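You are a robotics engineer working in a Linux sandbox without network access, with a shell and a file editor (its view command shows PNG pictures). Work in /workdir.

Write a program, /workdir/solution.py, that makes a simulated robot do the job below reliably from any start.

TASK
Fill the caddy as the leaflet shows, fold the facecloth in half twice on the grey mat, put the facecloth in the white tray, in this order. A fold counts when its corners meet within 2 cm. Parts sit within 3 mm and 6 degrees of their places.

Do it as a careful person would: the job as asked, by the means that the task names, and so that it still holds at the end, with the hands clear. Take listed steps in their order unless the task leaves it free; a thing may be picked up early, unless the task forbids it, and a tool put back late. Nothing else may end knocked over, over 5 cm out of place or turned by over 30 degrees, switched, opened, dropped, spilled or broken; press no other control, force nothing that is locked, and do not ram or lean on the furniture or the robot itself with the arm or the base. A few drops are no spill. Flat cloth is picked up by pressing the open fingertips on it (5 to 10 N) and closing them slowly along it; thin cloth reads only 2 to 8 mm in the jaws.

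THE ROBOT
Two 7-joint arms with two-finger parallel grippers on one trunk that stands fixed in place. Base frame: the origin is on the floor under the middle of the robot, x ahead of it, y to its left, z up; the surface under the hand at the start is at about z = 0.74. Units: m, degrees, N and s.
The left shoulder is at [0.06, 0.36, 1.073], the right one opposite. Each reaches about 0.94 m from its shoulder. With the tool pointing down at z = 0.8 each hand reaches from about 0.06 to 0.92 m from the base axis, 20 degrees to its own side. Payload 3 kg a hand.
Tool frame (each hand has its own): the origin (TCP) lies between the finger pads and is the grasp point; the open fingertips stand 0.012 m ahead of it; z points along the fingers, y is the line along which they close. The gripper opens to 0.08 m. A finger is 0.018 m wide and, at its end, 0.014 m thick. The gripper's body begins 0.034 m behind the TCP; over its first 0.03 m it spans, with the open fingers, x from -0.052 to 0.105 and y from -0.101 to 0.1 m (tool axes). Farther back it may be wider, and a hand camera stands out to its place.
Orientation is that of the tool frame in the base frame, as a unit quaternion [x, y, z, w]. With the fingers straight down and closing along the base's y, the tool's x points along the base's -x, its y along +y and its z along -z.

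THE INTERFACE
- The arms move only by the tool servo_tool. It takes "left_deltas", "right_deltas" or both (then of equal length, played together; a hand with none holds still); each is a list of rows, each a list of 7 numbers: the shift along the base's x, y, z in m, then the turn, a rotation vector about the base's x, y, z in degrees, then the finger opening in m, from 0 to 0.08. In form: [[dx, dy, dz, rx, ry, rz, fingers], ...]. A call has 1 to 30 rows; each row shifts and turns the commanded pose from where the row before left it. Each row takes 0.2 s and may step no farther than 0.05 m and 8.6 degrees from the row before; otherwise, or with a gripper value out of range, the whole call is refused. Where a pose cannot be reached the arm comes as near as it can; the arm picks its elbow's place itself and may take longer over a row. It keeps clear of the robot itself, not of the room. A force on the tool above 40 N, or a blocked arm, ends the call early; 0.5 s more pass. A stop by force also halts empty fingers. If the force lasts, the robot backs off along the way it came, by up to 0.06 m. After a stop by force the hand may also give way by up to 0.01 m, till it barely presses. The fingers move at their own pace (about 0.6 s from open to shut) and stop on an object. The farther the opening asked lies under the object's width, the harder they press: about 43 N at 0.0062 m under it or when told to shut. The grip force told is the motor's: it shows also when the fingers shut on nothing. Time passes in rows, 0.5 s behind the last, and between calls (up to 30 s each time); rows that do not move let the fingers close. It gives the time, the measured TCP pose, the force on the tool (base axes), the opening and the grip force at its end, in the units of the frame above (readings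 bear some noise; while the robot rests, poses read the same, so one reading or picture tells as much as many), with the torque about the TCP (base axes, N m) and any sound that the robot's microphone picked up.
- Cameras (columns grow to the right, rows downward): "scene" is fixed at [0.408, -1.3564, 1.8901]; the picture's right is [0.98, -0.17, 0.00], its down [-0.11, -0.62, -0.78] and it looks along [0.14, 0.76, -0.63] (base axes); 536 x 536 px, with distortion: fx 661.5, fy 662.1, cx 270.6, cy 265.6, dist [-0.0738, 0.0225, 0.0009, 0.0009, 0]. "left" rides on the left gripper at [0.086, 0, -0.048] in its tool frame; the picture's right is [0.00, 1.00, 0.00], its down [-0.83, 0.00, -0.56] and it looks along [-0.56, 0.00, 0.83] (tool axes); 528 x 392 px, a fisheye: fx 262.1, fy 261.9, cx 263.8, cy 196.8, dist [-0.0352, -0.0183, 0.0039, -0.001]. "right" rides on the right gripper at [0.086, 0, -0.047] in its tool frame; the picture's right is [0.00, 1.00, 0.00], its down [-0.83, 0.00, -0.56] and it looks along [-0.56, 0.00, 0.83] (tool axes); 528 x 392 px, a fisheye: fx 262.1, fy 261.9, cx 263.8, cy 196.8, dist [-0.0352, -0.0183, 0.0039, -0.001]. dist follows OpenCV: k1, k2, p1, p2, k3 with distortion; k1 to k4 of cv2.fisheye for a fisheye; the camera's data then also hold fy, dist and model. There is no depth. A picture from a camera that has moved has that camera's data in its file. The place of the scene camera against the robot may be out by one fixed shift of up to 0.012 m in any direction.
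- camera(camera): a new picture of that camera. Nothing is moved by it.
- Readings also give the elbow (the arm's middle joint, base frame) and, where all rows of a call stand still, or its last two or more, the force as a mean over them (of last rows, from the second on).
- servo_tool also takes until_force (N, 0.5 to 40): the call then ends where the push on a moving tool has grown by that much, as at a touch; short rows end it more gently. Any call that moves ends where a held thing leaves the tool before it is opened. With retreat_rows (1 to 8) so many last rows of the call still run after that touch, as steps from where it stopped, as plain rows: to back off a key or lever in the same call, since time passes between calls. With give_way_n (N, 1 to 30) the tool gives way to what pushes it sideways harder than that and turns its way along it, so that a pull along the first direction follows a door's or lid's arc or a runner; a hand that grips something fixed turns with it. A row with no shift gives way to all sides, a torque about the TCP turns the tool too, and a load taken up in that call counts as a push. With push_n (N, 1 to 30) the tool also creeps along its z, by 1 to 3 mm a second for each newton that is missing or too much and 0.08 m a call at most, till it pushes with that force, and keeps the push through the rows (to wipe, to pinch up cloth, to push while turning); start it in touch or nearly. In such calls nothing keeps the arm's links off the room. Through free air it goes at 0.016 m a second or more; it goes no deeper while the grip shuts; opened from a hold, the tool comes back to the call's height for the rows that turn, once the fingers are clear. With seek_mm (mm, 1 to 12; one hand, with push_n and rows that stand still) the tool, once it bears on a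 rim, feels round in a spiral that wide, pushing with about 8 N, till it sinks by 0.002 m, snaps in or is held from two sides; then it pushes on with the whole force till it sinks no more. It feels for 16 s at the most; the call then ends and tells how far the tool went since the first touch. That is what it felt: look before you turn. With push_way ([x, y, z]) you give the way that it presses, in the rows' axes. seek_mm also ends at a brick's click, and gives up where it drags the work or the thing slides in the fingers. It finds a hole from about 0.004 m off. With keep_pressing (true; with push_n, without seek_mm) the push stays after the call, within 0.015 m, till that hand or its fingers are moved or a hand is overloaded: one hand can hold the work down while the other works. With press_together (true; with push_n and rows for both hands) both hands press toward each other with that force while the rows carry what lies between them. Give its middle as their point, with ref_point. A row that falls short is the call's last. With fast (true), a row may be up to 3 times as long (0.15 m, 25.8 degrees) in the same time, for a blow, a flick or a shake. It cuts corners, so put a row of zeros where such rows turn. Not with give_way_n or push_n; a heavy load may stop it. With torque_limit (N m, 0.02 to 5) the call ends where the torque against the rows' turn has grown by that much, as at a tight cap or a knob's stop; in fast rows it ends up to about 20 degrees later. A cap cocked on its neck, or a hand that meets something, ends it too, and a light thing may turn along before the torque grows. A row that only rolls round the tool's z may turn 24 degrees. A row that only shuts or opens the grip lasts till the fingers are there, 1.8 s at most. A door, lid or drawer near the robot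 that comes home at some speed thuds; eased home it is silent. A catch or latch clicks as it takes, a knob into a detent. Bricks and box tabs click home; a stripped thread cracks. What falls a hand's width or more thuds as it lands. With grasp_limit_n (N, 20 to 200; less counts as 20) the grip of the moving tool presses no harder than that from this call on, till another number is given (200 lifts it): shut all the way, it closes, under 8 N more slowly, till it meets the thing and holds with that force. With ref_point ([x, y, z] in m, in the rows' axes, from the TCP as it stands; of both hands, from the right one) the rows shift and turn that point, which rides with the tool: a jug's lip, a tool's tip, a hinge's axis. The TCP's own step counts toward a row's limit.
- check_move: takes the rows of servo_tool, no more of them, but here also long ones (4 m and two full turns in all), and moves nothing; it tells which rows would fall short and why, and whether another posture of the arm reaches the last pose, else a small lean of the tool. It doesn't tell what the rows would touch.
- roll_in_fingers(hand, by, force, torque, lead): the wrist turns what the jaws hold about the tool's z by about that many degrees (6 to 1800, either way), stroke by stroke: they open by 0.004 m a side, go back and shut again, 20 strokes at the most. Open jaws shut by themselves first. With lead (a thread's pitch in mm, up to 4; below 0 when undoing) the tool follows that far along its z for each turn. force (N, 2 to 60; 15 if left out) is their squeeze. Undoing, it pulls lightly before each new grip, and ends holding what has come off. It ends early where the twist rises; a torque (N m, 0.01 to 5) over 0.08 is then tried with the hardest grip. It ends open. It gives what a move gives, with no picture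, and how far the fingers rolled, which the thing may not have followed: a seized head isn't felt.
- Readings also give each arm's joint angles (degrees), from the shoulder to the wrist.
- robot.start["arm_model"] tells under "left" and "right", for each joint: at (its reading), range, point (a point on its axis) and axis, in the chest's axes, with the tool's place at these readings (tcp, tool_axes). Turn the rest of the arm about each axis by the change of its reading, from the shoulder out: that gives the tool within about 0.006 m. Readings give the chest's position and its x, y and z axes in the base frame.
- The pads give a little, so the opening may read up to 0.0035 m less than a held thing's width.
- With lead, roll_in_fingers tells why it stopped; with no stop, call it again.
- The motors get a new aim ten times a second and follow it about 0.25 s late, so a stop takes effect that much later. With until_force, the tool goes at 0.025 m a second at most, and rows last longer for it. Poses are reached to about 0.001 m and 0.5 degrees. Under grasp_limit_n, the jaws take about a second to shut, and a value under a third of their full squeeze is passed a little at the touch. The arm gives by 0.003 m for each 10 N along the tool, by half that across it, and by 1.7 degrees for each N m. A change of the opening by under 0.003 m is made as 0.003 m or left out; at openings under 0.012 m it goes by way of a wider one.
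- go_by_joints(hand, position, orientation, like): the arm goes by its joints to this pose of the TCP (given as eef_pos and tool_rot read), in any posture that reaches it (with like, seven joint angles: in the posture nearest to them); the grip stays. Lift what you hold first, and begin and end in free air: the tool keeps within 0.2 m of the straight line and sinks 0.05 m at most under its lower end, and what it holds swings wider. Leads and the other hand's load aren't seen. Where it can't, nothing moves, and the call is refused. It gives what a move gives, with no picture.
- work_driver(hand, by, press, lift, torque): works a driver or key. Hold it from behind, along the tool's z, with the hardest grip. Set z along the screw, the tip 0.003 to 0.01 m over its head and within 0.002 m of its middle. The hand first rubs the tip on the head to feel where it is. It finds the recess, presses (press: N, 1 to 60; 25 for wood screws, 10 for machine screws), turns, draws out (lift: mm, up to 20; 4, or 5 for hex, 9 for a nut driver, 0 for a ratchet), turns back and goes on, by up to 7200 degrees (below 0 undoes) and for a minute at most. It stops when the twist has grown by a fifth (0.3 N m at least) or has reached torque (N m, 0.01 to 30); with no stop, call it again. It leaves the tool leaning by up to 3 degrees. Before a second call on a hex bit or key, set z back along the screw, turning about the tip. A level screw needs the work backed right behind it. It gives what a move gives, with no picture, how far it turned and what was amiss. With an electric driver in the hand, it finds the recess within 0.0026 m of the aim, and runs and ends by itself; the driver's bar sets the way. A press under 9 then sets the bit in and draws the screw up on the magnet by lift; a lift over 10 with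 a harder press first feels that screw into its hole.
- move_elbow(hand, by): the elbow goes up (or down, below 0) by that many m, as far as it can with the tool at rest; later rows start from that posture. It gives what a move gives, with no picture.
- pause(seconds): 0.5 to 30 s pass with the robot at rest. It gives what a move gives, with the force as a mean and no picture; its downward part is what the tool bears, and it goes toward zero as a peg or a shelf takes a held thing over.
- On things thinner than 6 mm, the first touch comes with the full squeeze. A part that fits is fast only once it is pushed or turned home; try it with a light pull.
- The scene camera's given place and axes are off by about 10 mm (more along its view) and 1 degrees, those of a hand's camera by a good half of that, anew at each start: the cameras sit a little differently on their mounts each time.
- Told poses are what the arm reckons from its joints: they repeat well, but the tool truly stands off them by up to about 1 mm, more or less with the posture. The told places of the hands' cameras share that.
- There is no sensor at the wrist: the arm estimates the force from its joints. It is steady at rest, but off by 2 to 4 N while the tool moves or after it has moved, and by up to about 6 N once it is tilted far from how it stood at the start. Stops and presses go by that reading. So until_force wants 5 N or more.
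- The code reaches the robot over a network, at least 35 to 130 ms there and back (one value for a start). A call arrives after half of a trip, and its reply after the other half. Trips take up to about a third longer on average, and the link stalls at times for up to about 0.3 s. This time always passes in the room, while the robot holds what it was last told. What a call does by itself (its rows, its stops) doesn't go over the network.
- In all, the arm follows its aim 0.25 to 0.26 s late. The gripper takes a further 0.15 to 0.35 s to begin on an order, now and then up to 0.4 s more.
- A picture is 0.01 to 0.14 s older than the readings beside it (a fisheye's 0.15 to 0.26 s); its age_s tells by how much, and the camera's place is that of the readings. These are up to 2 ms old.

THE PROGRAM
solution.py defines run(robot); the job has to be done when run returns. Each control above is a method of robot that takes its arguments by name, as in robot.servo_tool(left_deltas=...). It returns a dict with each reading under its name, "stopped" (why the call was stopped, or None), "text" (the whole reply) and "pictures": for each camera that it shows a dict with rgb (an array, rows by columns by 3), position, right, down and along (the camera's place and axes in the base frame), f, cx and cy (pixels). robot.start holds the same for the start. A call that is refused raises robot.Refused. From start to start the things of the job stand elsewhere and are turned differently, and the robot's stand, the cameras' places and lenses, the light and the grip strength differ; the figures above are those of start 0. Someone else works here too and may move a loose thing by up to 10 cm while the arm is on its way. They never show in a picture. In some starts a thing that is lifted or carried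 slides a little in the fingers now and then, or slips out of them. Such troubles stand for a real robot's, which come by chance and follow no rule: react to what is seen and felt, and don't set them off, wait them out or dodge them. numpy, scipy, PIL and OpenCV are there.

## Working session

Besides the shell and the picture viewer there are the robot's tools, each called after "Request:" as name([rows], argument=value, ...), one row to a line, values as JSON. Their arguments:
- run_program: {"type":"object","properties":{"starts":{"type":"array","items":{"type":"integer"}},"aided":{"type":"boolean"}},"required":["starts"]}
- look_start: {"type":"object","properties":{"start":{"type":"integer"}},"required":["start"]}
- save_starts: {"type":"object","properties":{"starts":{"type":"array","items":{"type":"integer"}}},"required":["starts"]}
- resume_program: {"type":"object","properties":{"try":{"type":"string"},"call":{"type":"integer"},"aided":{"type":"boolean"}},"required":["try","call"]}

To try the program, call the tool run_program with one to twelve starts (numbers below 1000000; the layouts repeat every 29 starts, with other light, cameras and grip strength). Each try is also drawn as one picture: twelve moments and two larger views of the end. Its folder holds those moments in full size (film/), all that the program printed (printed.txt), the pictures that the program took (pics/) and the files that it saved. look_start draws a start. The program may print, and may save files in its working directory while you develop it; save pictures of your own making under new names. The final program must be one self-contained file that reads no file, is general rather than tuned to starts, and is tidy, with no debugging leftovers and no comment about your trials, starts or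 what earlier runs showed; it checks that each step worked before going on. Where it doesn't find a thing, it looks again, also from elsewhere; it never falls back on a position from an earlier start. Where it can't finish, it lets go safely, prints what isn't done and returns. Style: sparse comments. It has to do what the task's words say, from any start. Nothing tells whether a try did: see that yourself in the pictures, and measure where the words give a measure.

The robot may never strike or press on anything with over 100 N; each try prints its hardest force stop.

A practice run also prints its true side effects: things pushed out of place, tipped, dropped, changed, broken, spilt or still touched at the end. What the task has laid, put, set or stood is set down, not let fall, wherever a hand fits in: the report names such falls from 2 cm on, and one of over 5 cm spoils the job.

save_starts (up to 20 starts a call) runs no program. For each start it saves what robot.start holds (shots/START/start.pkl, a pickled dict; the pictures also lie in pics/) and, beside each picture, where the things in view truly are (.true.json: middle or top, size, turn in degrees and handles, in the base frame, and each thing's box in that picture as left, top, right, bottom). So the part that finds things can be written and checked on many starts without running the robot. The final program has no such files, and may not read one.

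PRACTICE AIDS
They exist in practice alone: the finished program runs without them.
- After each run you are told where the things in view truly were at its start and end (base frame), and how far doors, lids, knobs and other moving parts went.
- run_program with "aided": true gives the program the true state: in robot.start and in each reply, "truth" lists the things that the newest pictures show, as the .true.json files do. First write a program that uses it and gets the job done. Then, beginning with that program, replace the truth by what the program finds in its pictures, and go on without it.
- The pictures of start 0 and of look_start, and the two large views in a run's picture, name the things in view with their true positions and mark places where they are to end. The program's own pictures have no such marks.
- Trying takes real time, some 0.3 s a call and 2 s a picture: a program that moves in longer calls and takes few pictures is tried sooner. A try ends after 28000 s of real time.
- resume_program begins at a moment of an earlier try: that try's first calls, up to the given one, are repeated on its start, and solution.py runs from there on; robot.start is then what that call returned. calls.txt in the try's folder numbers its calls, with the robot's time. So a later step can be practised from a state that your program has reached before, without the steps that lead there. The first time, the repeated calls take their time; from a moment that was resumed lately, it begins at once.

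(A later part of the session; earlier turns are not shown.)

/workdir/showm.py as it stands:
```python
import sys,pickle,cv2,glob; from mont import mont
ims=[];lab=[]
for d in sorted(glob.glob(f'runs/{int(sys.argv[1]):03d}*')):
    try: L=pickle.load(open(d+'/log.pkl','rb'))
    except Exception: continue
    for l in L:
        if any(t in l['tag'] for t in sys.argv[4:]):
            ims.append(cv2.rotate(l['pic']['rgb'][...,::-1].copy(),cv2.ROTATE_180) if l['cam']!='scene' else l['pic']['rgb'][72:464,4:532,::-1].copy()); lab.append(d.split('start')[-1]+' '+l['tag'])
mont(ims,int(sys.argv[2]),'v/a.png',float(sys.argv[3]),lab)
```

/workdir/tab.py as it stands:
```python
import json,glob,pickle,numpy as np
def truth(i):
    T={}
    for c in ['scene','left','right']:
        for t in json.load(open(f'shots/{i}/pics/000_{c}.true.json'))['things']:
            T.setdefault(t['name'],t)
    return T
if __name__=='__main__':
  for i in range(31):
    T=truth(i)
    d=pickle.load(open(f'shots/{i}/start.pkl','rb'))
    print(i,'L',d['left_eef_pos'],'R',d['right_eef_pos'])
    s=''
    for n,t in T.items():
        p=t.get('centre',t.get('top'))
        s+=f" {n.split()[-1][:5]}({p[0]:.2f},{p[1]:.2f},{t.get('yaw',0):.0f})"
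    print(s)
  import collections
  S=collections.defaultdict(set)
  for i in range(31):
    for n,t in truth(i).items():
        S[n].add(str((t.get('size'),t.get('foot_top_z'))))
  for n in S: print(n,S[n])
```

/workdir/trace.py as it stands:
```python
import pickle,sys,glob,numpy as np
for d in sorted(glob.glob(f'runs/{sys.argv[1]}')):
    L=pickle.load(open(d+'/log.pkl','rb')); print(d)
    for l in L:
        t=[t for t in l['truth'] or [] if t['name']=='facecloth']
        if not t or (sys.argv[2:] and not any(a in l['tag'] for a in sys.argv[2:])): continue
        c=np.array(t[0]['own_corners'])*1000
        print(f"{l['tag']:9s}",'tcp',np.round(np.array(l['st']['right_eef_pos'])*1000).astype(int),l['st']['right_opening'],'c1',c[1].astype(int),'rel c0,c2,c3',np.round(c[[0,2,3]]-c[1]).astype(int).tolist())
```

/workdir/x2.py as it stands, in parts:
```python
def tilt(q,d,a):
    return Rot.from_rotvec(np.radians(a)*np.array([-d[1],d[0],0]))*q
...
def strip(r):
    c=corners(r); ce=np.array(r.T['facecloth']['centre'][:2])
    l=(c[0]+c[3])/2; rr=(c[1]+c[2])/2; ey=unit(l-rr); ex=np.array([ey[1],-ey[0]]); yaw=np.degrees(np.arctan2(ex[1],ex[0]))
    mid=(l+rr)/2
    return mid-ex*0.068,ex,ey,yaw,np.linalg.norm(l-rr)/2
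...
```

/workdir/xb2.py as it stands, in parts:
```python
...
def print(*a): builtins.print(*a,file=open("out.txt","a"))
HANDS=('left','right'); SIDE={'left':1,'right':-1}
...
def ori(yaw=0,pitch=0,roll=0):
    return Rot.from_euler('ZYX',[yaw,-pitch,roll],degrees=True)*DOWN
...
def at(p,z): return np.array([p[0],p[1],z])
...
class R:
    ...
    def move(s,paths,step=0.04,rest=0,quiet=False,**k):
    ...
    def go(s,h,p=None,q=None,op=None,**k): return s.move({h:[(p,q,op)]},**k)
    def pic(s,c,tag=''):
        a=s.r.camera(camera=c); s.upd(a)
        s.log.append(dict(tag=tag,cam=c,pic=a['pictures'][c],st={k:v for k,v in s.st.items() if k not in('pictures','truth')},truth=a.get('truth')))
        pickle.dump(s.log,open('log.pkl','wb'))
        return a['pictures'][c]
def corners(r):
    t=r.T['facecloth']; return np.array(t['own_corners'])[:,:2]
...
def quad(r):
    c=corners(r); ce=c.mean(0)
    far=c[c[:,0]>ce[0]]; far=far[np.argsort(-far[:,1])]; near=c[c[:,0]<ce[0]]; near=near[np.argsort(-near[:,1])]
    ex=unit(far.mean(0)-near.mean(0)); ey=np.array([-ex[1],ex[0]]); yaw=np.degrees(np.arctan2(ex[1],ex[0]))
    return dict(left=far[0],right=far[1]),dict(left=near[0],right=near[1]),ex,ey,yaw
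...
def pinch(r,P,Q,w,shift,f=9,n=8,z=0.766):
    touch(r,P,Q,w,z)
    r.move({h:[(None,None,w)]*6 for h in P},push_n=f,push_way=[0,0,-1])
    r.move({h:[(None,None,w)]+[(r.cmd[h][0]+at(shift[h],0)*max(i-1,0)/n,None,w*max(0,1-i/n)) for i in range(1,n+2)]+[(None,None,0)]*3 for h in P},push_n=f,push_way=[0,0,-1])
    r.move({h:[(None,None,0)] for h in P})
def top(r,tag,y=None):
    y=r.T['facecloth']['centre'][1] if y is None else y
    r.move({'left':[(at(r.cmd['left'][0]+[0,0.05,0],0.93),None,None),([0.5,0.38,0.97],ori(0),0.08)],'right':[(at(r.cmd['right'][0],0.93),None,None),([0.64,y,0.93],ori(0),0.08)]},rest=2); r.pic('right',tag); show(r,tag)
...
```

View /workdir/start0/pics/000_scene.png

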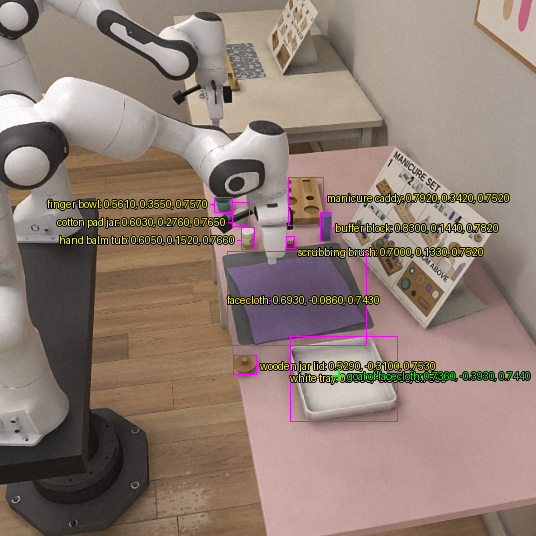

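```bash
cd /workdir; python3 trace.py '016*' top; python3 trace.py '015*' top; python3 trace.py '017*' top; python3 showm.py 16 5 0.6 2pinched 2hang 2down top2 top3; python3 -c "
from tab import *
import json
T=truth(0); print(json.dumps(T['facecloth'])); print(json.dumps(T['grey mat'])); print(json.dumps(T['white tray']))"
```

```text
runs/016_start0
top1      tcp [640 -86 930] 0.0796 c1 [ 733 -200  743] rel c0,c2,c3 [[-10, 299, 0], [-27, -19, 6], [-6, 279, 6]]
top2      tcp [640 -95 930] 0.0796 c1 [ 734 -188  743] rel c0,c2,c3 [[-99, 226, 0], [-28, -20, 6], [-15, 10, 22]]
top3      tcp [ 676 -394  930] 0.0799 c1 [ 795 -353  747] rel c0,c2,c3 [[-96, 26, 0], [-14, -46, 0], [7, -90, 7]]
runs/016_start1
top1      tcp [640 -84 929] 0.0799 c1 [ 707 -193  743] rel c0,c2,c3 [[14, 296, 0], [1, -23, 11], [18, 275, 6]]
top2      tcp [ 640 -108  931] 0.0799 c1 [ 741 -182  743] rel c0,c2,c3 [[-26, 99, 28], [-31, -22, 5], [-24, 84, 44]]
top3      tcp [ 643 -372  930] 0.0799 c1 [ 690 -433  747] rel c0,c2,c3 [[76, 97, 29], [39, -32, 0], [76, 51, 40]]
runs/016_start2
top1      tcp [640 -26 929] 0.0795 c1 [ 703 -139  743] rel c0,c2,c3 [[12, 293, 0], [2, -28, 8], [20, 270, 6]]
top2      tcp [640 -53 930] 0.0801 c1 [ 741 -128  743] rel c0,c2,c3 [[-23, 121, 33], [-31, -24, 5], [-21, 91, 39]]
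top3      tcp [ 661 -344  930] 0.0801 c1 [ 783 -216  743] rel c0,c2,c3 [[23, -90, 14], [-31, -23, 0], [15, -118, 26]]
runs/016_start24
top1      tcp [ 640 -131  929] 0.0801 c1 [ 739 -247  743] rel c0,c2,c3 [[-20, 300, 0], [-30, -22, 5], [-13, 278, 6]]
top2      tcp [ 639 -163  931] 0.0798 c1 [ 743 -231  743] rel c0,c2,c3 [[-1, -12, 12], [-29, -22, 4], [-11, -20, 7]]
top3      tcp [ 649 -396  930] 0.0801 c1 [ 784 -452  751] rel c0,c2,c3 [[1, -14, 8], [-29, -21, 0], [-10, -23, 3]]
runs/016_start25
top1      tcp [ 640 -118  930] 0.0798 c1 [ 708 -242  743] rel c0,c2,c3 [[10, 295, 0], [2, -24, 9], [20, 272, 4]]
top2      tcp [ 639 -160  930] 0.0796 c1 [ 743 -229  743] rel c0,c2,c3 [[-24, 112, 29], [-31, -24, 5], [-19, 76, 43]]
top3      tcp [ 671 -431  930] 0.08 c1 [ 803 -396  750] rel c0,c2,c3 [[-37, 31, 28], [-102, -27, 2], [-26, -53, 32]]
runs/015_start0
top1      tcp [641 -85 931] 0.0799 c1 [ 725 -206  744] rel c0,c2,c3 [[-3, 302, -1], [6, -4, 6], [0, 297, 6]]
top2      tcp [640 -97 930] 0.0796 c1 [686 -19 742] rel c0,c2,c3 [[30, 10, 3], [12, 5, 1], [36, 8, 12]]
top3      tcp [ 676 -393  929] 0.0781 c1 [ 762 -335  747] rel c0,c2,c3 [[36, 15, 16], [23, -11, 0], [36, 13, 30]]
runs/015_start1
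top1      tcp [640 -86 929] 0.0797 c1 [ 719 -209  744] rel c0,c2,c3 [[5, 302, -1], [12, -5, 4], [8, 296, 5]]
top2      tcp [ 640 -126  929] 0.0799 c1 [ 722 -175  743] rel c0,c2,c3 [[3, -19, 16], [12, -5, 5], [1, -39, 0]]
top3      tcp [ 643 -373  929] 0.0776 c1 [ 761 -431  747] rel c0,c2,c3 [[5, -11, 17], [13, 1, 4], [2, -30, 0]]
runs/015_start2
top1      tcp [640 -26 929] 0.0798 c1 [ 720 -157  744] rel c0,c2,c3 [[1, 301, -1], [9, -4, 5], [4, 296, 5]]
top2      tcp [639 -40 930] 0.0801 c1 [717  47 743] rel c0,c2,c3 [[2, -9, 11], [27, -23, 0], [0, -17, 19]]
top3      tcp [ 659 -345  930] 0.0781 c1 [ 745 -258  751] rel c0,c2,c3 [[20, -4, 14], [17, -16, -4], [21, -15, 22]]
runs/015_start22
top1      tcp [641 -61 929] 0.0799 c1 [ 723 -207  744] rel c0,c2,c3 [[-1, 301, -1], [8, -4, 5], [3, 296, 5]]
top2      tcp [641 -99 931] 0.0799 c1 [748 -32 745] rel c0,c2,c3 [[10, -11, 9], [22, -23, -1], [-9, -6, 18]]
top3      tcp [ 772 -376  931] 0.0783 c1 [ 925 -358  747] rel c0,c2,c3 [[3, -16, 20], [-9, -38, 0], [0, -11, 30]]
runs/015_start25
top1      tcp [ 640 -118  929] 0.08 c1 [ 723 -257  744] rel c0,c2,c3 [[0, 301, -1], [5, -5, 6], [3, 296, 5]]
top2      tcp [ 640 -179  930] 0.08 c1 [ 729 -239  743] rel c0,c2,c3 [[-6, -28, 12], [5, -4, 5], [-8, -44, 0]]
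top3      tcp [ 671 -430  930] 0.078 c1 [ 795 -468  747] rel c0,c2,c3 [[12, -22, 11], [7, -4, 5], [7, -42, 0]]
runs/017_start0
top1      tcp [639 -87 929] 0.0799 c1 [ 662 -209  744] rel c0,c2,c3 [[11, 301, -1], [20, -2, -1], [16, 298, 5]]
top2      tcp [ 639 -101  930] 0.0799 c1 [ 680 -156  743] rel c0,c2,c3 [[17, 6, 0], [-34, -2, -1], [13, -1, 12]]
runs/017_start1
top1      tcp [ 549 -187  904] 0.0762 c1 [ 668 -207  744] rel c0,c2,c3 [[2, 301, -1], [16, -3, 2], [12, 297, 3]]
top2      tcp [640 -86 930] 0.0799 c1 [ 694 -148  743] rel c0,c2,c3 [[8, -7, 4], [-29, -20, 1], [3, -7, 15]]
runs/017_start2
top1      tcp [641 -26 930] 0.0798 c1 [ 667 -158  744] rel c0,c2,c3 [[4, 300, -1], [15, -3, 3], [9, 297, 5]]
top2      tcp [640 -45 930] 0.0801 c1 [639 -92 743] rel c0,c2,c3 [[16, 1, 0], [-18, -24, 2], [34, -2, 0]]
runs/017_start24
top1      tcp [ 640 -131  930] 0.0801 c1 [ 667 -258  744] rel c0,c2,c3 [[4, 300, -1], [12, -4, 5], [11, 297, 5]]
top2      tcp [ 640 -138  930] 0.0801 c1 [ 675 -193  743] rel c0,c2,c3 [[20, 2, 0], [-22, -19, 1], [10, -6, 12]]
{"name": "facecloth", "centre": [0.693, -0.086, 0.743], "corners": [[0.813, 0.078, 0.744], [0.53, 0.054, 0.743], [0.563, -0.246, 0.743], [0.845, -0.221, 0.743]], "top_z": 0.745, "own_corners": [[0.53, 0.054, 0.743], [0.563, -0.246, 0.743], [0.845, -0.221, 0.743], [0.813, 0.078, 0.744]], "lies_open": 1.0, "box": [227, 251, 366, 345]}
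{"name": "grey mat", "top": [0.695, -0.06, 0.74], "size": [0.36, 0.34], "yaw": -90.0}
{"name": "white tray", "centre": [0.736, -0.393, 0.755], "size": [0.2, 0.2, 0.03], "yaw": -90.0, "tilt": 0, "foot_top_z": [0.74, 0.77], "box": [290, 336, 397, 421]}
```

View /workdir/v/a.png

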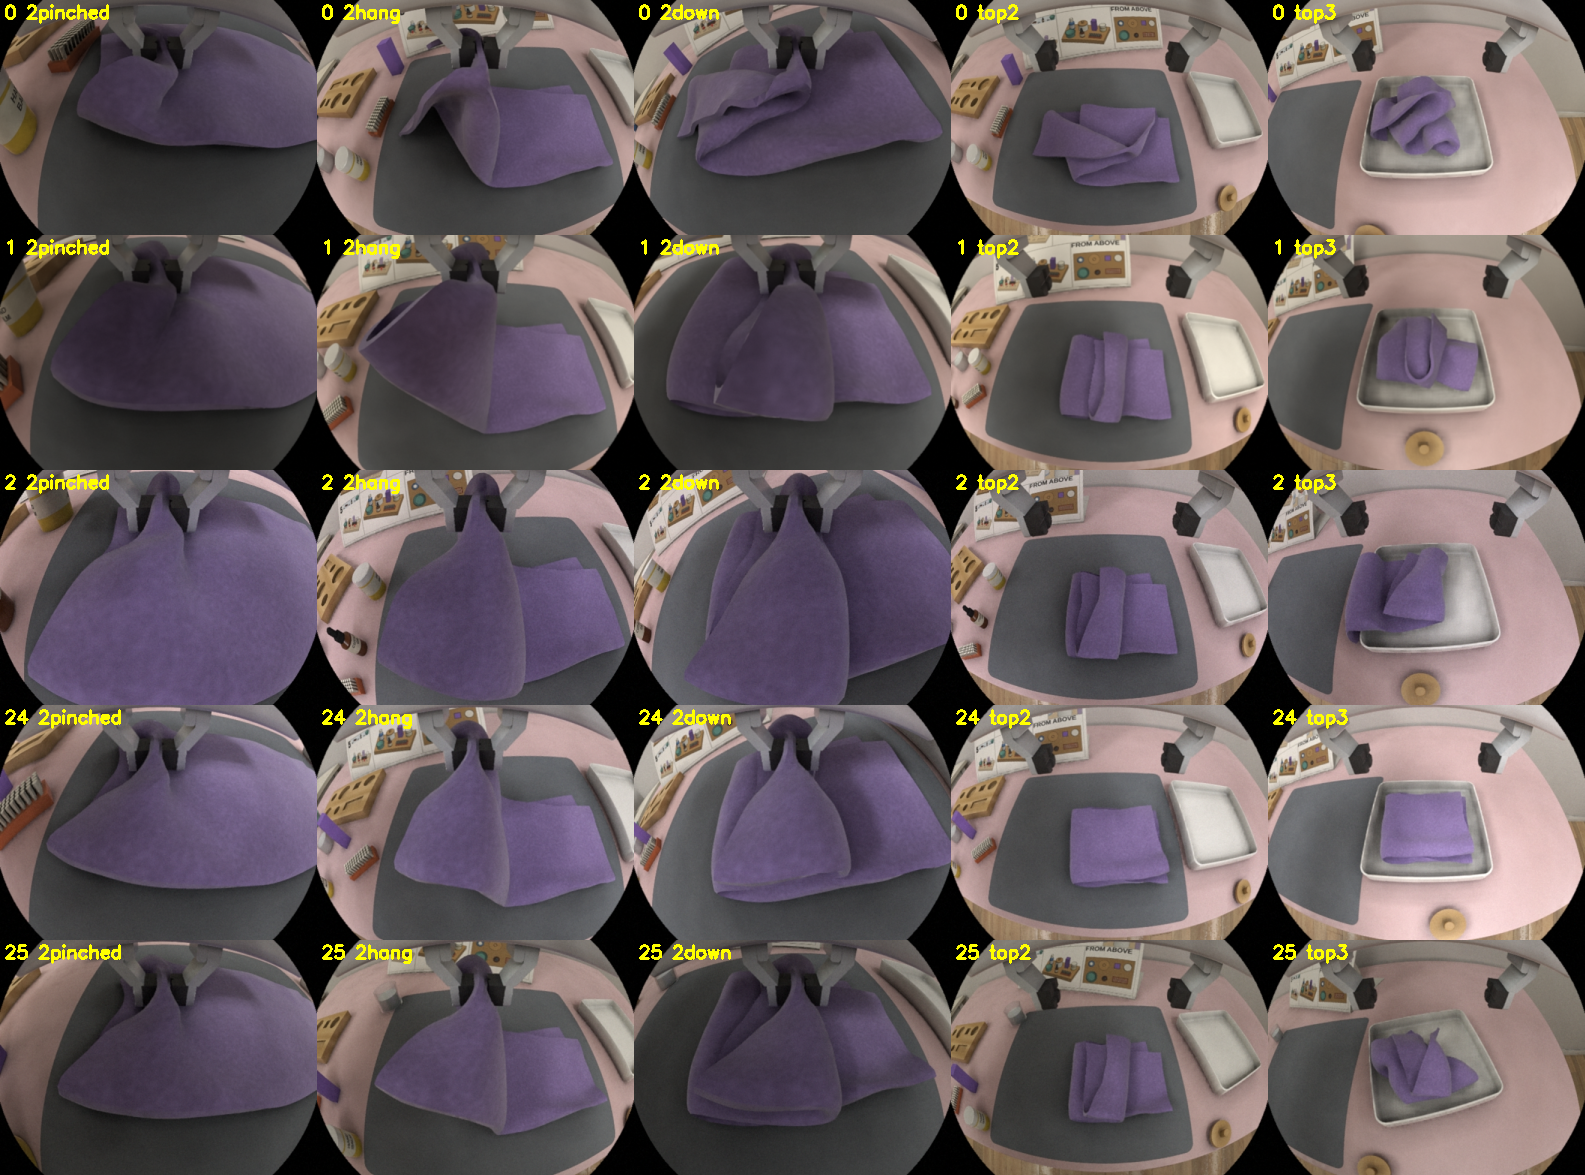

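```bash
cd /workdir; tail -22 runs/017_start0/solution.py; tail -12 runs/015_start0/solution.py; python3 trace.py '017*' 2 | cut -c1-150; python3 showm.py 17 5 0.6 2pinched 2hang 2down top2 2side 2mid
```

```text
    r.move({h:[(r.cmd[h][0]+at(d*0.03,0.025),None,None),(r.cmd[h][0]+at(d*0.04,0.10),None,None)] for h in hs},step=0.015)
def fold1n(r,tl,bias,w=0.055,ins=0.018):
    far,near,ex,ey,yaw=quad(r); m=np.array(r.T['grey mat']['top'][:2])
    P={h:(far[h]+near[h])/2-SIDE[h]*ey*ins+ex*b for h,b in zip(HANDS,bias)}
    r.move({h:[(at(P[h],0.9),ori(yaw+90*SIDE[h]),w)] for h in P})
    pinch(r,P,{h:ori(yaw+90*SIDE[h]) for h in P},w,{h:[0,0] for h in P})
    if r.move({h:[(at(P[h]-SIDE[h]*ey*0.003,0.90),None,0)] for h in P},step=0.012): return
    half=np.linalg.norm(P['left']-P['right'])/2-0.003
    lay2(r,{h:m+[-0.15,SIDE[h]*half] for h in P},{h:ori(90*SIDE[h]) for h in P},0.142-w/2,tl,0.778,extra=0.015)
def fold2n(r,w,dx,dy,tl,extra,turn=-90,f=9):
    m=np.array(r.T['grey mat']['top'][:2]); ce,ex,ey,yaw,half=strip(r); h='right'
    P={h:ce+ex*dx+ey*dy}
    pinch(r,P,{h:ori(yaw)},w,{h:[0,0]},f=f,z=0.770)
    r.pic(h,'2pinched')
    if r.move({h:[(at(P[h],0.93),None,0)]},step=0.012): return
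    lay2(r,{h:m+[-0.15,-0.03]},{h:ori(turn)},0.17-w/2,tl,0.782,tag='2',extra=extra)
def run(robot):
    r=R(robot); k=int(round(r.T['manicure caddy']['centre'][1]*1000))
    V={262:((45,(.003,.005)),(.055,0,.005,45,.03)),412:((60,(.003,.005)),(.055,0,.005,60,.03)),342:((45,(.003,.003)),(.055,-.012,.005,60,.03)),289:((60,(.0,.003)),(.055,.015,.003,60,.03))}[k]
    print('VAR',V)
    fold1n(r,*V[0]); top(r,'top1')
    fold2n(r,*V[1]); top(r,'top2')
    if r.go(h,at(tc,0.87),ori(yaw,L),step=0.02): return
    r.go(h,at(tc,z+0.010),step=0.012,rest=2); r.pic(h,'3down')
    r.move({h:[(None,None,0)]*4},push_n=5,push_way=[0,0,-1])
    r.move({h:[(None,None,o) for o in np.linspace(0.025,w,8)]+[(None,None,w)]*3},push_n=5,push_way=[0,0,-1])
    r.go(h,at(tc,0.85),step=0.015); r.go(h,at(tc-[0.06,0],0.93),ori(0),op=0.08,rest=2); r.pic(h,'top3'); show(r,'top3')
def run(robot):
    r=R(robot); k=int(round(r.T['manicure caddy']['centre'][1]*1000))
    V={282:('m',(.06,.03,.01,.03),0),412:('m',(.05,0,.012,.05),90),342:('m',(.06,-.03,.01,.03),0),289:('e',(.045,.01,.02),0),332:('e',(.05,.025,.02),90)}[k]
    print('VAR',V)
    fold1m(r); top(r,'top1')
    (fold2m if V[0]=='m' else fold2e)(r,*V[1]); top(r,'top2')
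    carry(r,V[2])
runs/017_start0
2pinched  tcp [596 -54 759] 0.0086 c1 [ 659 -190  743] rel c0,c2,c3 [[11, 270, 0], [20, -3, 0], [16, 268, 6]]
2hang     tcp [726 -90 919] 0.0079 c1 [ 712 -154  765] rel c0,c2,c3 [[21, 5, -9], [-39, -8, 13], [32, 4, 1]]
2down     tcp [545 -89 783] 0.0072 c1 [ 680 -156  743] rel c0,c2,c3 [[17, 6, 0], [-35, -2, -1], [14, -1, 12]]
top2      tcp [ 639 -101  930] 0.0799 c1 [ 680 -156  743] rel c0,c2,c3 [[17, 6, 0], [-34, -2, -1], [13, -1, 12]]
runs/017_start1
2pinched  tcp [623 -55 759] 0.0112 c1 [ 673 -183  744] rel c0,c2,c3 [[-1, 260, -1], [16, -3, 2], [10, 256, 3]]
2hang     tcp [727 -91 919] 0.0088 c1 [ 722 -152  774] rel c0,c2,c3 [[20, -3, -3], [-14, -23, 16], [29, -2, 9]]
2down     tcp [649 -91 848] 0.008 c1 [ 694 -151  743] rel c0,c2,c3 [[9, -8, 4], [-29, -19, 0], [4, -7, 13]]
top2      tcp [640 -86 930] 0.0799 c1 [ 694 -148  743] rel c0,c2,c3 [[8, -7, 4], [-29, -20, 1], [3, -7, 15]]
runs/017_start2
2pinched  tcp [609  -4 759] 0.0095 c1 [ 668 -137  744] rel c0,c2,c3 [[3, 263, -1], [15, -3, 3], [8, 261, 5]]
2hang     tcp [727 -40 920] 0.0078 c1 [ 715 -102  769] rel c0,c2,c3 [[22, 2, -5], [-13, -18, 11], [35, 6, 4]]
top2      tcp [640 -45 930] 0.0801 c1 [639 -92 743] rel c0,c2,c3 [[16, 1, 0], [-18, -24, 2], [34, -2, 0]]
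runs/017_start24
2pinched  tcp [ 608 -104  758] 0.0086 c1 [ 666 -238  744] rel c0,c2,c3 [[5, 264, -1], [12, -4, 5], [12, 261, 5]]
2hang     tcp [ 726 -140  920] 0.0073 c1 [ 718 -202  770] rel c0,c2,c3 [[25, 4, -6], [-15, -16, 10], [35, 5, 5]]
2down     tcp [ 544 -140  782] 0.007 c1 [ 675 -193  743] rel c0,c2,c3 [[20, 2, 0], [-22, -19, 1], [11, -6, 12]]
top2      tcp [ 640 -138  930] 0.0801 c1 [ 675 -193  743] rel c0,c2,c3 [[20, 2, 0], [-22, -19, 1], [10, -6, 12]]
```

View /workdir/v/a.png

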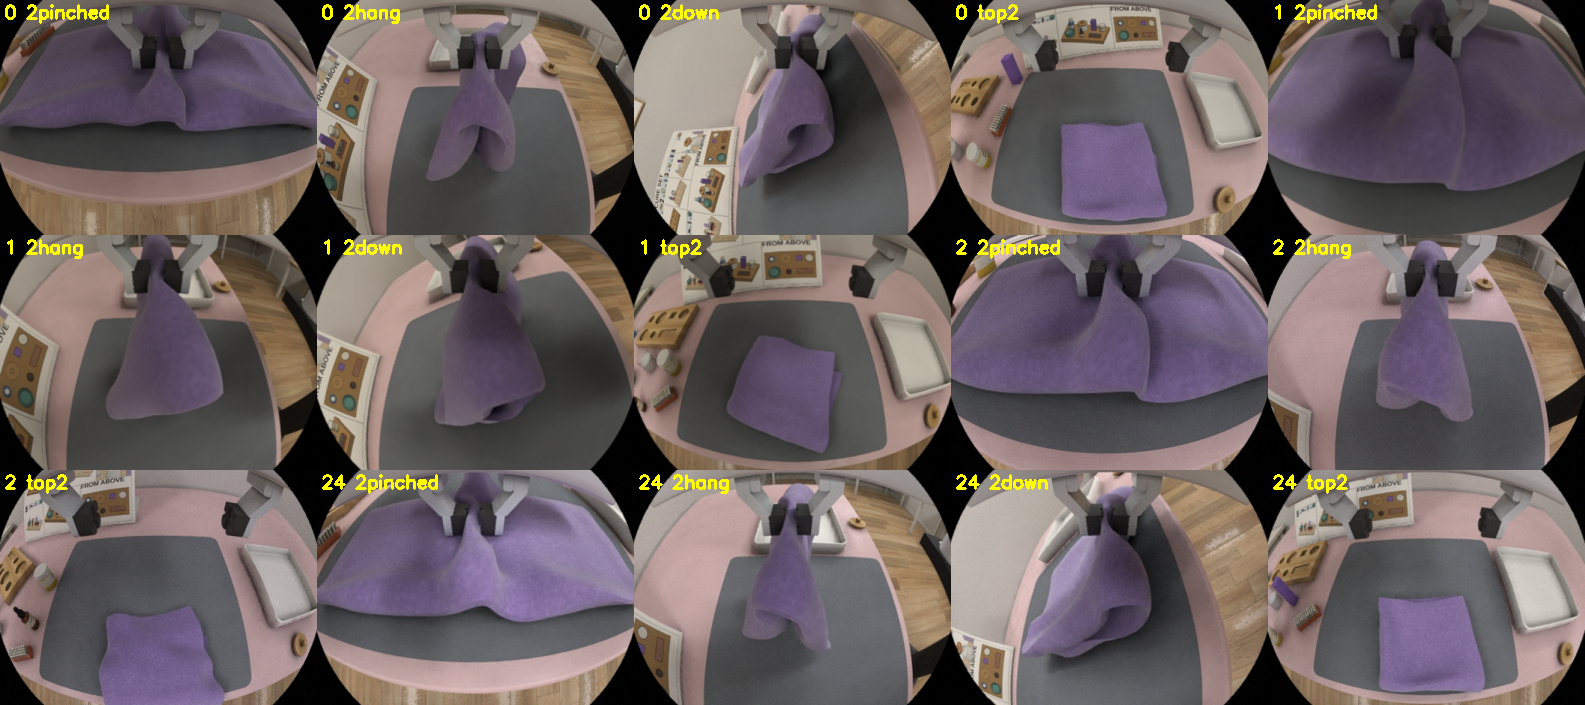

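```bash
cd /workdir; python3 - <<'E'
from tab import truth
K={}
for i in range(29):
    c=truth(i)['manicure caddy']['centre']; K[(round(c[0]*1000),round(c[1]*1000))]=i
open('xkey.py','w').write('KEY='+repr(K)+'''
def layout(r):
    c=np.array(r.T['manicure caddy']['centre'][:2])*1000
    return KEY[min(KEY,key=lambda k:np.linalg.norm(c-k))]
''')
print(len(K))
for i in range(29):
    T=truth(i); print(i,T['grey mat']['top'][:2],T['facecloth']['centre'][:2],T['white tray']['centre'][:2],end=' | ')
E
cat > x4.py <<'E'
def amax(z,floor=0.762):
    return max(a for a in range(0,91) if a==0 or z+0.034*np.cos(np.radians(a))-0.102*np.sin(np.radians(a))>=floor)
def lay3(r,END,Q,d,L,pre,zend,k=1.15,tag='',fin=15):
    hs=list(END); ss=np.linspace(L+0.03,zend-0.752,10)
    def way(h,s):
        a=np.sign(pre[h])*min(abs(pre[h]),amax(0.752+s)); t=np.clip((0.06-s)/(0.06-ss[-1]),0,1)
        return at(END[h]-d*((s-ss[-1])*k),0.752+s),tilt(Q[h],d,a*(1-t)+fin*t),0
    if r.move({h:[way(h,ss[0])] for h in hs},step=0.015,rest=3): return
    if tag: r.pic(hs[-1],tag+'hang')
    if r.move({h:[way(h,s) for s in ss[1:]] for h in hs},step=0.012,rest=2): return
    if tag: r.pic(hs[-1],tag+'down')
    r.move({h:[(None,None,0.035)] for h in hs},rest=2)
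    r.move({h:[(r.cmd[h][0]+at(d*0.02,0.06),None,None)] for h in hs},step=0.015)
def fold1p(r,pre,bias=(0.003,0.006),w=0.055,ins=0.018):
    far,near,ex,ey,yaw=quad(r); m=np.array(r.T['grey mat']['top'][:2])
    P={h:(far[h]+near[h])/2-SIDE[h]*ey*ins+ex*b for h,b in zip(HANDS,bias)}
    r.move({h:[(at(P[h],0.9),ori(yaw+90*SIDE[h]),w)] for h in P})
    pinch(r,P,{h:ori(yaw+90*SIDE[h]) for h in P},w,{h:[0,0] for h in P})
    if r.move({h:[(at(P[h]-SIDE[h]*ey*0.003,0.90),None,0)] for h in P},step=0.012): return
    half=np.linalg.norm(P['left']-P['right'])/2-0.003
    lay3(r,{h:m+[-0.09,SIDE[h]*half] for h in P},{h:ori(90*SIDE[h]) for h in P},np.array([-1.,0]),0.142-w/2,dict(zip(HANDS,pre)),0.772)
def hang2(r,w,dx,dy,pre,f=9):
    m=np.array(r.T['grey mat']['top'][:2]); ce,ex,ey,yaw,half=strip(r); h='right'
    P={h:ce+ex*dx+ey*dy}
    pinch(r,P,{h:ori(yaw)},w,{h:[0,0]},f=f,z=0.770)
    if r.move({h:[(at(P[h],0.93),None,0)]},step=0.012): return
    lay3(r,{h:m+[-0.03+dx,-0.06]},{h:ori(0)},np.array([0,-1.]),0.165-w/2,{h:pre},0.778,tag='2')
def flip2(r,w,dx,ins,past,sweep=0.08,zs=0.778,H=0.10,zend=0.778):
    ce,ex,ey,yaw,half=strip(r); h='right'; G=ce+ex*dx+ey*(half-ins-w/2)
    pinch(r,{h:G},{h:ori(yaw)},w,{h:[0,0]},f=9,z=0.770); r.pic(h,'2pinched'); G=r.cmd[h][0][:2]
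    c1=corners(r)[1]; E=G+ey*((c1-G)@ey+w+ins+0.004-past)
    def way(t): return at(G+(E-G)*(1-np.cos(np.radians(t)))/2,0.762+(zend-0.762)*t/180+H*np.sin(np.radians(t))),None,0
    r.move({h:[way(t) for t in (5,15,30,45,60,75,90,105,120,135,150,162,172,180)]},step=0.02,rest=2); r.pic(h,'2down')
    r.go(h,op=0.03,rest=2); r.pic(h,'2open')
    r.go(h,at(E-ey*sweep,zs),op=0.05,step=0.01,rest=2)
    r.go(h,r.cmd[h][0]+[0,0,0.06],step=0.015)
E
cat > x5.py <<'E'
def run(robot):
    r=R(robot)
    V={0:((0,60),flip2,(.05,.01,.010,0)),1:((-45,60),flip2,(.05,.03,.010,0)),2:((60,60),hang2,(.055,0,.005,60)),24:((80,80),hang2,(.055,0,.005,85)),25:((0,0),flip2,(.055,-.01,.012,0)),22:((45,45),hang2,(.055,.025,.005,85))}[layout(r)]
    print('VAR',V[0],V[1].__name__,V[2])
    fold1p(r,V[0]); top(r,'top1')
    V[1](r,*V[2]); top(r,'top2')
E
cat xb2.py xkey.py x2.py x4.py x5.py > solution.py
```

```text
29
0 [0.695, -0.06] [0.693, -0.086] [0.736, -0.393] | 1 [0.695, -0.06] [0.721, -0.085] [0.704, -0.372] | 2 [0.695, -0.01] [0.698, -0.026] [0.72, -0.344] | Traceback (most recent call last):
  File "<stdin>", line 12, in <module>
KeyError: 'white tray'
```

Request:
run_program(starts=[0,1,2,22,24,25], aided=true)

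```text
start 0: the program ran to its end; ended at 66 s after 27 calls; force stops 0; side effects: none; picture: runs/019_start0/film.png
truly, at the start (base frame, m): manicure caddy middle [0.792, 0.342, 0.752], turned 83.0 degrees; hand mist bottle middle [0.736, 0.498, 0.783], turned 88.0 degrees; cotton pad jar middle [0.603, 0.276, 0.765], turned -163.0 degrees; buffer block middle [0.83, 0.144, 0.782], turned -1.0 degrees; hand balm tub middle [0.605, 0.152, 0.766], turned -49.0 degrees; finger bowl middle [0.561, 0.355, 0.757], turned -81.0 degrees; cuticle oil dropper middle [0.676, 0.507, 0.775], turned 61.0 degrees; scrubbing brush middle [0.7, 0.133, 0.752], turned 173.0 degrees; wooden jar lid middle [0.529, -0.31, 0.753], turned 125.0 degrees; facecloth middle [0.693, -0.086, 0.743], its own corners [[0.53, 0.054, 0.743], [0.563, -0.246, 0.743], [0.845, -0.221, 0.743], [0.813, 0.078, 0.744]], 100% lying open; grey mat top [0.695, -0.06, 0.74], turned -90.0 degrees; tray top [0.736, -0.393, 0.744], turned -90.0 degrees; white tray middle [0.736, -0.393, 0.755], turned -90.0 degrees
truly, at the end (base frame, m): manicure caddy middle [0.792, 0.342, 0.752], turned 83.0 degrees; hand mist bottle middle [0.736, 0.498, 0.783], turned 88.0 degrees; cotton pad jar middle [0.603, 0.276, 0.765], turned -163.0 degrees; buffer block middle [0.83, 0.144, 0.782], turned -1.0 degrees; hand balm tub middle [0.605, 0.152, 0.766], turned -49.0 degrees; finger bowl middle [0.561, 0.355, 0.757], turned -81.0 degrees; cuticle oil dropper middle [0.676, 0.507, 0.775], turned 61.0 degrees; scrubbing brush middle [0.7, 0.133, 0.752], turned 173.0 degrees; wooden jar lid middle [0.529, -0.31, 0.753], turned 125.0 degrees; facecloth middle [0.743, -0.133, 0.761], its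 own corners [[0.656, -0.133, 0.743], [0.778, -0.202, 0.744], [0.791, -0.206, 0.743], [0.685, -0.063, 0.771]], 25% lying open; grey mat top [0.695, -0.06, 0.74], turned -90.0 degrees; tray top [0.736, -0.393, 0.744], turned -90.0 degrees; white tray middle [0.736, -0.393, 0.755], turned -90.0 degrees; manicure leaflet middle [1.023, -0.044, 0.873], turned -76.0 degrees

start 1: the program ran to its end; ended at 58 s after 27 calls; force stops 0; side effects: none; picture: runs/019_start1/film.png
truly, at the start (base frame, m): manicure caddy middle [0.786, 0.289, 0.752], turned -92.0 degrees; hand mist bottle middle [0.78, 0.509, 0.783], turned 40.0 degrees; cotton pad jar middle [0.666, 0.262, 0.765], turned -81.0 degrees; buffer block middle [0.603, 0.486, 0.782], turned 55.0 degrees; hand balm tub middle [0.664, 0.162, 0.766], turned -11.0 degrees; finger bowl middle [0.611, 0.36, 0.757], turned -122.0 degrees; cuticle oil dropper middle [0.556, 0.249, 0.775], turned -162.0 degrees; scrubbing brush middle [0.592, 0.165, 0.752], turned 128.0 degrees; wooden jar lid middle [0.55, -0.371, 0.753], turned 26.0 degrees; facecloth middle [0.721, -0.085, 0.743], its own corners [[0.601, 0.093, 0.743], [0.553, -0.205, 0.743], [0.832, -0.256, 0.743], [0.88, 0.041, 0.744]], 100% lying open; grey mat top [0.695, -0.06, 0.74], turned -90.0 degrees; tray top [0.704, -0.372, 0.744], turned -90.0 degrees; white tray middle [0.704, -0.372, 0.755], turned -90.0 degrees
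truly, at the end (base frame, m): manicure caddy middle [0.786, 0.289, 0.752], turned -92.0 degrees; hand mist bottle middle [0.78, 0.509, 0.783], turned 40.0 degrees; cotton pad jar middle [0.666, 0.262, 0.765], turned -81.0 degrees; buffer block middle [0.603, 0.486, 0.782], turned 55.0 degrees; hand balm tub middle [0.664, 0.162, 0.766], turned -11.0 degrees; finger bowl middle [0.611, 0.36, 0.757], turned -122.0 degrees; cuticle oil dropper middle [0.556, 0.249, 0.775], turned -162.0 degrees; scrubbing brush middle [0.592, 0.165, 0.752], turned 128.0 degrees; wooden jar lid middle [0.55, -0.371, 0.753], turned 26.0 degrees; facecloth middle [0.738, -0.183, 0.762], its own corners [[0.62, -0.155, 0.743], [0.765, -0.249, 0.743], [0.779, -0.251, 0.745], [0.711, -0.223, 0.806]], 25% lying open; grey mat top [0.695, -0.06, 0.74], turned -90.0 degrees; tray top [0.704, -0.372, 0.744], turned -90.0 degrees; white tray middle [0.704, -0.372, 0.755], turned -90.0 degrees; manicure leaflet middle [1.003, 0.054, 0.873], turned -84.0 degrees

start 2: the program ran to its end; ended at 61 s after 27 calls; force stops 0; side effects: none; picture: runs/019_start2/film.png
truly, at the start (base frame, m): manicure caddy middle [0.775, 0.412, 0.752], turned 62.0 degrees; hand mist bottle middle [0.627, 0.426, 0.783], turned 10.0 degrees; cotton pad jar middle [0.586, 0.359, 0.765], turned -5.0 degrees; buffer block middle [0.601, 0.509, 0.782], turned 55.0 degrees; hand balm tub middle [0.724, 0.191, 0.766], turned -52.0 degrees; finger bowl middle [0.562, 0.438, 0.757], turned -94.0 degrees; cuticle oil dropper middle [0.627, 0.201, 0.775], turned 122.0 degrees; scrubbing brush middle [0.555, 0.226, 0.752], turned -67.0 degrees; wooden jar lid middle [0.563, -0.333, 0.753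], turned -173.0 degrees; facecloth middle [0.698, -0.026, 0.743], its own corners [[0.56, 0.138, 0.743], [0.544, -0.163, 0.743], [0.827, -0.184, 0.743], [0.843, 0.117, 0.744]], 100% lying open; grey mat top [0.695, -0.01, 0.74], turned -90.0 degrees; tray top [0.72, -0.344, 0.744], turned -88.0 degrees; white tray middle [0.72, -0.344, 0.755], turned -88.0 degrees
truly, at the end (base frame, m): manicure caddy middle [0.775, 0.412, 0.752], turned 62.0 degrees; hand mist bottle middle [0.627, 0.426, 0.783], turned 10.0 degrees; cotton pad jar middle [0.586, 0.359, 0.765], turned -5.0 degrees; buffer block middle [0.601, 0.509, 0.782], turned 55.0 degrees; hand balm tub middle [0.724, 0.191, 0.766], turned -52.0 degrees; finger bowl middle [0.562, 0.438, 0.757], turned -94.0 degrees; cuticle oil dropper middle [0.627, 0.201, 0.775], turned 122.0 degrees; scrubbing brush middle [0.555, 0.226, 0.752], turned -67.0 degrees; wooden jar lid middle [0.563, -0.333, 0.753], turned -173.0 degrees; facecloth middle [0.677, -0.006, 0.765], its own corners [[0.647, 0.094, 0.743], [0.625, 0.062, 0.743], [0.681, 0.065, 0.743], [0.668, 0.084, 0.747]], 19% lying open; grey mat top [0.695, -0.01, 0.74], turned -90.0 degrees; tray top [0.72, -0.344, 0.744], turned -88.0 degrees; white tray middle [0.72, -0.344, 0.755], turned -88.0 degrees; manicure leaflet middle [1.013, 0.226, 0.873], turned -89.0 degrees

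start 22: the program ran to its end; ended at 64 s after 27 calls; force stops 0; side effects: none; picture: runs/019_start22/film.png
truly, at the start (base frame, m): manicure caddy middle [0.803, 0.282, 0.752], turned -98.0 degrees; hand mist bottle middle [0.568, 0.454, 0.783], turned 142.0 degrees; cotton pad jar middle [0.655, 0.304, 0.765], turned -156.0 degrees; buffer block middle [0.655, 0.514, 0.782], turned -157.0 degrees; hand balm tub middle [0.666, 0.158, 0.766], turned -46.0 degrees; finger bowl middle [0.646, 0.396, 0.757], turned 168.0 degrees; cuticle oil dropper middle [0.577, 0.355, 0.775], turned -82.0 degrees; scrubbing brush middle [0.562, 0.15, 0.752], turned 62.0 degrees; wooden jar lid middle [0.593, -0.258, 0.753], turned 34.0 degrees; facecloth middle [0.671, -0.061, 0.743], its own corners [[0.518, 0.089, 0.743], [0.531, -0.212, 0.743], [0.815, -0.205, 0.743], [0.801, 0.095, 0.744]], 100% lying open; grey mat top [0.695, -0.06, 0.74], turned -90.0 degrees; tray top [0.832, -0.376, 0.744], turned -127.0 degrees
truly, at the end (base frame, m): manicure caddy middle [0.803, 0.282, 0.752], turned -98.0 degrees; hand mist bottle middle [0.568, 0.454, 0.783], turned 142.0 degrees; cotton pad jar middle [0.655, 0.304, 0.765], turned -156.0 degrees; buffer block middle [0.655, 0.514, 0.782], turned -157.0 degrees; hand balm tub middle [0.666, 0.158, 0.766], turned -46.0 degrees; finger bowl middle [0.646, 0.396, 0.757], turned 168.0 degrees; cuticle oil dropper middle [0.577, 0.355, 0.775], turned -82.0 degrees; scrubbing brush middle [0.562, 0.15, 0.752], turned 62.0 degrees; wooden jar lid middle [0.593, -0.258, 0.753], turned 34.0 degrees; facecloth middle [0.689, -0.059, 0.754], its own corners [[0.773, 0.007, 0.749], [0.74, -0.007, 0.743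], [0.765, -0.02, 0.743], [0.774, -0.02, 0.757]], 29% lying open; grey mat top [0.695, -0.06, 0.74], turned -90.0 degrees; tray top [0.832, -0.376, 0.744], turned -127.0 degrees; white tray middle [0.832, -0.376, 0.755], turned -127.0 degrees; manicure leaflet middle [1.018, 0.112, 0.873], turned -87.0 degrees

start 24: the program ran to its end; ended at 56 s after 27 calls; force stops 1, the hardest at 40 N; side effects: none; picture: runs/019_start24/film.png
truly, at the start (base frame, m): manicure caddy middle [0.789, 0.262, 0.752], turned -85.0 degrees; hand mist bottle middle [0.596, 0.359, 0.783], turned -112.0 degrees; cotton pad jar middle [0.663, 0.27, 0.765], turned -13.0 degrees; buffer block middle [0.675, 0.187, 0.782], turned -11.0 degrees; hand balm tub middle [0.564, 0.215, 0.766], turned -46.0 degrees; finger bowl middle [0.746, 0.45, 0.757], turned -36.0 degrees; cuticle oil dropper middle [0.542, 0.35, 0.775], turned -130.0 degrees; scrubbing brush middle [0.635, 0.107, 0.752], turned 130.0 degrees; wooden jar lid middle [0.54, -0.427, 0.753], turned -79.0 degrees; facecloth middle [0.716, -0.131, 0.743], its own corners [[0.558, 0.013, 0.743], [0.581, -0.287, 0.743], [0.864, -0.271, 0.743], [0.841, 0.029, 0.744]], 100% lying open; grey mat top [0.695, -0.11, 0.74], turned -90.0 degrees; tray top [0.709, -0.396, 0.744], turned -90.0 degrees; white tray middle [0.709, -0.396, 0.755], turned -90.0 degrees
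truly, at the end (base frame, m): manicure caddy middle [0.789, 0.262, 0.752], turned -85.0 degrees; hand mist bottle middle [0.596, 0.359, 0.783], turned -112.0 degrees; cotton pad jar middle [0.663, 0.27, 0.765], turned -13.0 degrees; buffer block middle [0.675, 0.187, 0.782], turned -11.0 degrees; hand balm tub middle [0.564, 0.215, 0.766], turned -46.0 degrees; finger bowl middle [0.746, 0.45, 0.757], turned -36.0 degrees; cuticle oil dropper middle [0.542, 0.35, 0.775], turned -130.0 degrees; scrubbing brush middle [0.635, 0.107, 0.752], turned 130.0 degrees; wooden jar lid middle [0.54, -0.427, 0.753], turned -79.0 degrees; facecloth middle [0.758, -0.083, 0.754], its own corners [[0.746, 0.077, 0.747], [0.712, -0.203, 0.743], [0.761, -0.221, 0.743], [0.761, 0.069, 0.743]], 34% lying open; grey mat top [0.695, -0.11, 0.74], turned -90.0 degrees; tray top [0.709, -0.396, 0.744], turned -90.0 degrees; white tray middle [0.709, -0.396, 0.755], turned -90.0 degrees; manicure leaflet middle [1.0, 0.115, 0.873], turned -84.0 degrees

start 25: the program ran to its end; ended at 66 s after 27 calls; force stops 0; side effects: none; picture: runs/019_start25/film.png
truly, at the start (base frame, m): manicure caddy middle [0.776, 0.332, 0.752], turned -97.0 degrees; hand mist bottle middle [0.64, 0.391, 0.783], turned 154.0 degrees; cotton pad jar middle [0.832, 0.083, 0.765], turned 73.0 degrees; buffer block middle [0.632, 0.154, 0.782], turned 178.0 degrees; hand balm tub middle [0.56, 0.09, 0.766], turned -67.0 degrees; finger bowl middle [0.567, 0.406, 0.757], turned 118.0 degrees; cuticle oil dropper middle [0.582, 0.29, 0.775], turned 141.0 degrees; scrubbing brush middle [0.586, 0.219, 0.752], turned -179.0 degrees; wooden jar lid middle [0.539, -0.348, 0.753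], turned -177.0 degrees; facecloth middle [0.675, -0.118, 0.743], its own corners [[0.522, 0.032, 0.743], [0.535, -0.269, 0.743], [0.819, -0.262, 0.743], [0.805, 0.038, 0.744]], 100% lying open; grey mat top [0.695, -0.11, 0.74], turned -90.0 degrees; tray top [0.731, -0.43, 0.744], turned -77.0 degrees; white tray middle [0.731, -0.43, 0.755], turned -77.0 degrees
truly, at the end (base frame, m): manicure caddy middle [0.776, 0.332, 0.752], turned -97.0 degrees; hand mist bottle middle [0.64, 0.391, 0.783], turned 154.0 degrees; cotton pad jar middle [0.832, 0.083, 0.765], turned 73.0 degrees; buffer block middle [0.632, 0.154, 0.782], turned 178.0 degrees; hand balm tub middle [0.56, 0.09, 0.766], turned -67.0 degrees; finger bowl middle [0.567, 0.406, 0.757], turned 118.0 degrees; cuticle oil dropper middle [0.582, 0.29, 0.775], turned 141.0 degrees; scrubbing brush middle [0.586, 0.219, 0.752], turned -179.0 degrees; wooden jar lid middle [0.539, -0.348, 0.753], turned -177.0 degrees; facecloth middle [0.657, -0.23, 0.757], its own corners [[0.696, -0.179, 0.767], [0.72, -0.3, 0.744], [0.731, -0.303, 0.749], [0.722, -0.196, 0.767]], 25% lying open; grey mat top [0.695, -0.11, 0.74], turned -90.0 degrees; tray top [0.731, -0.43, 0.744], turned -77.0 degrees; white tray middle [0.731, -0.43, 0.755], turned -77.0 degrees; manicure leaflet middle [1.044, -0.058, 0.873], turned -108.0 degrees
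```

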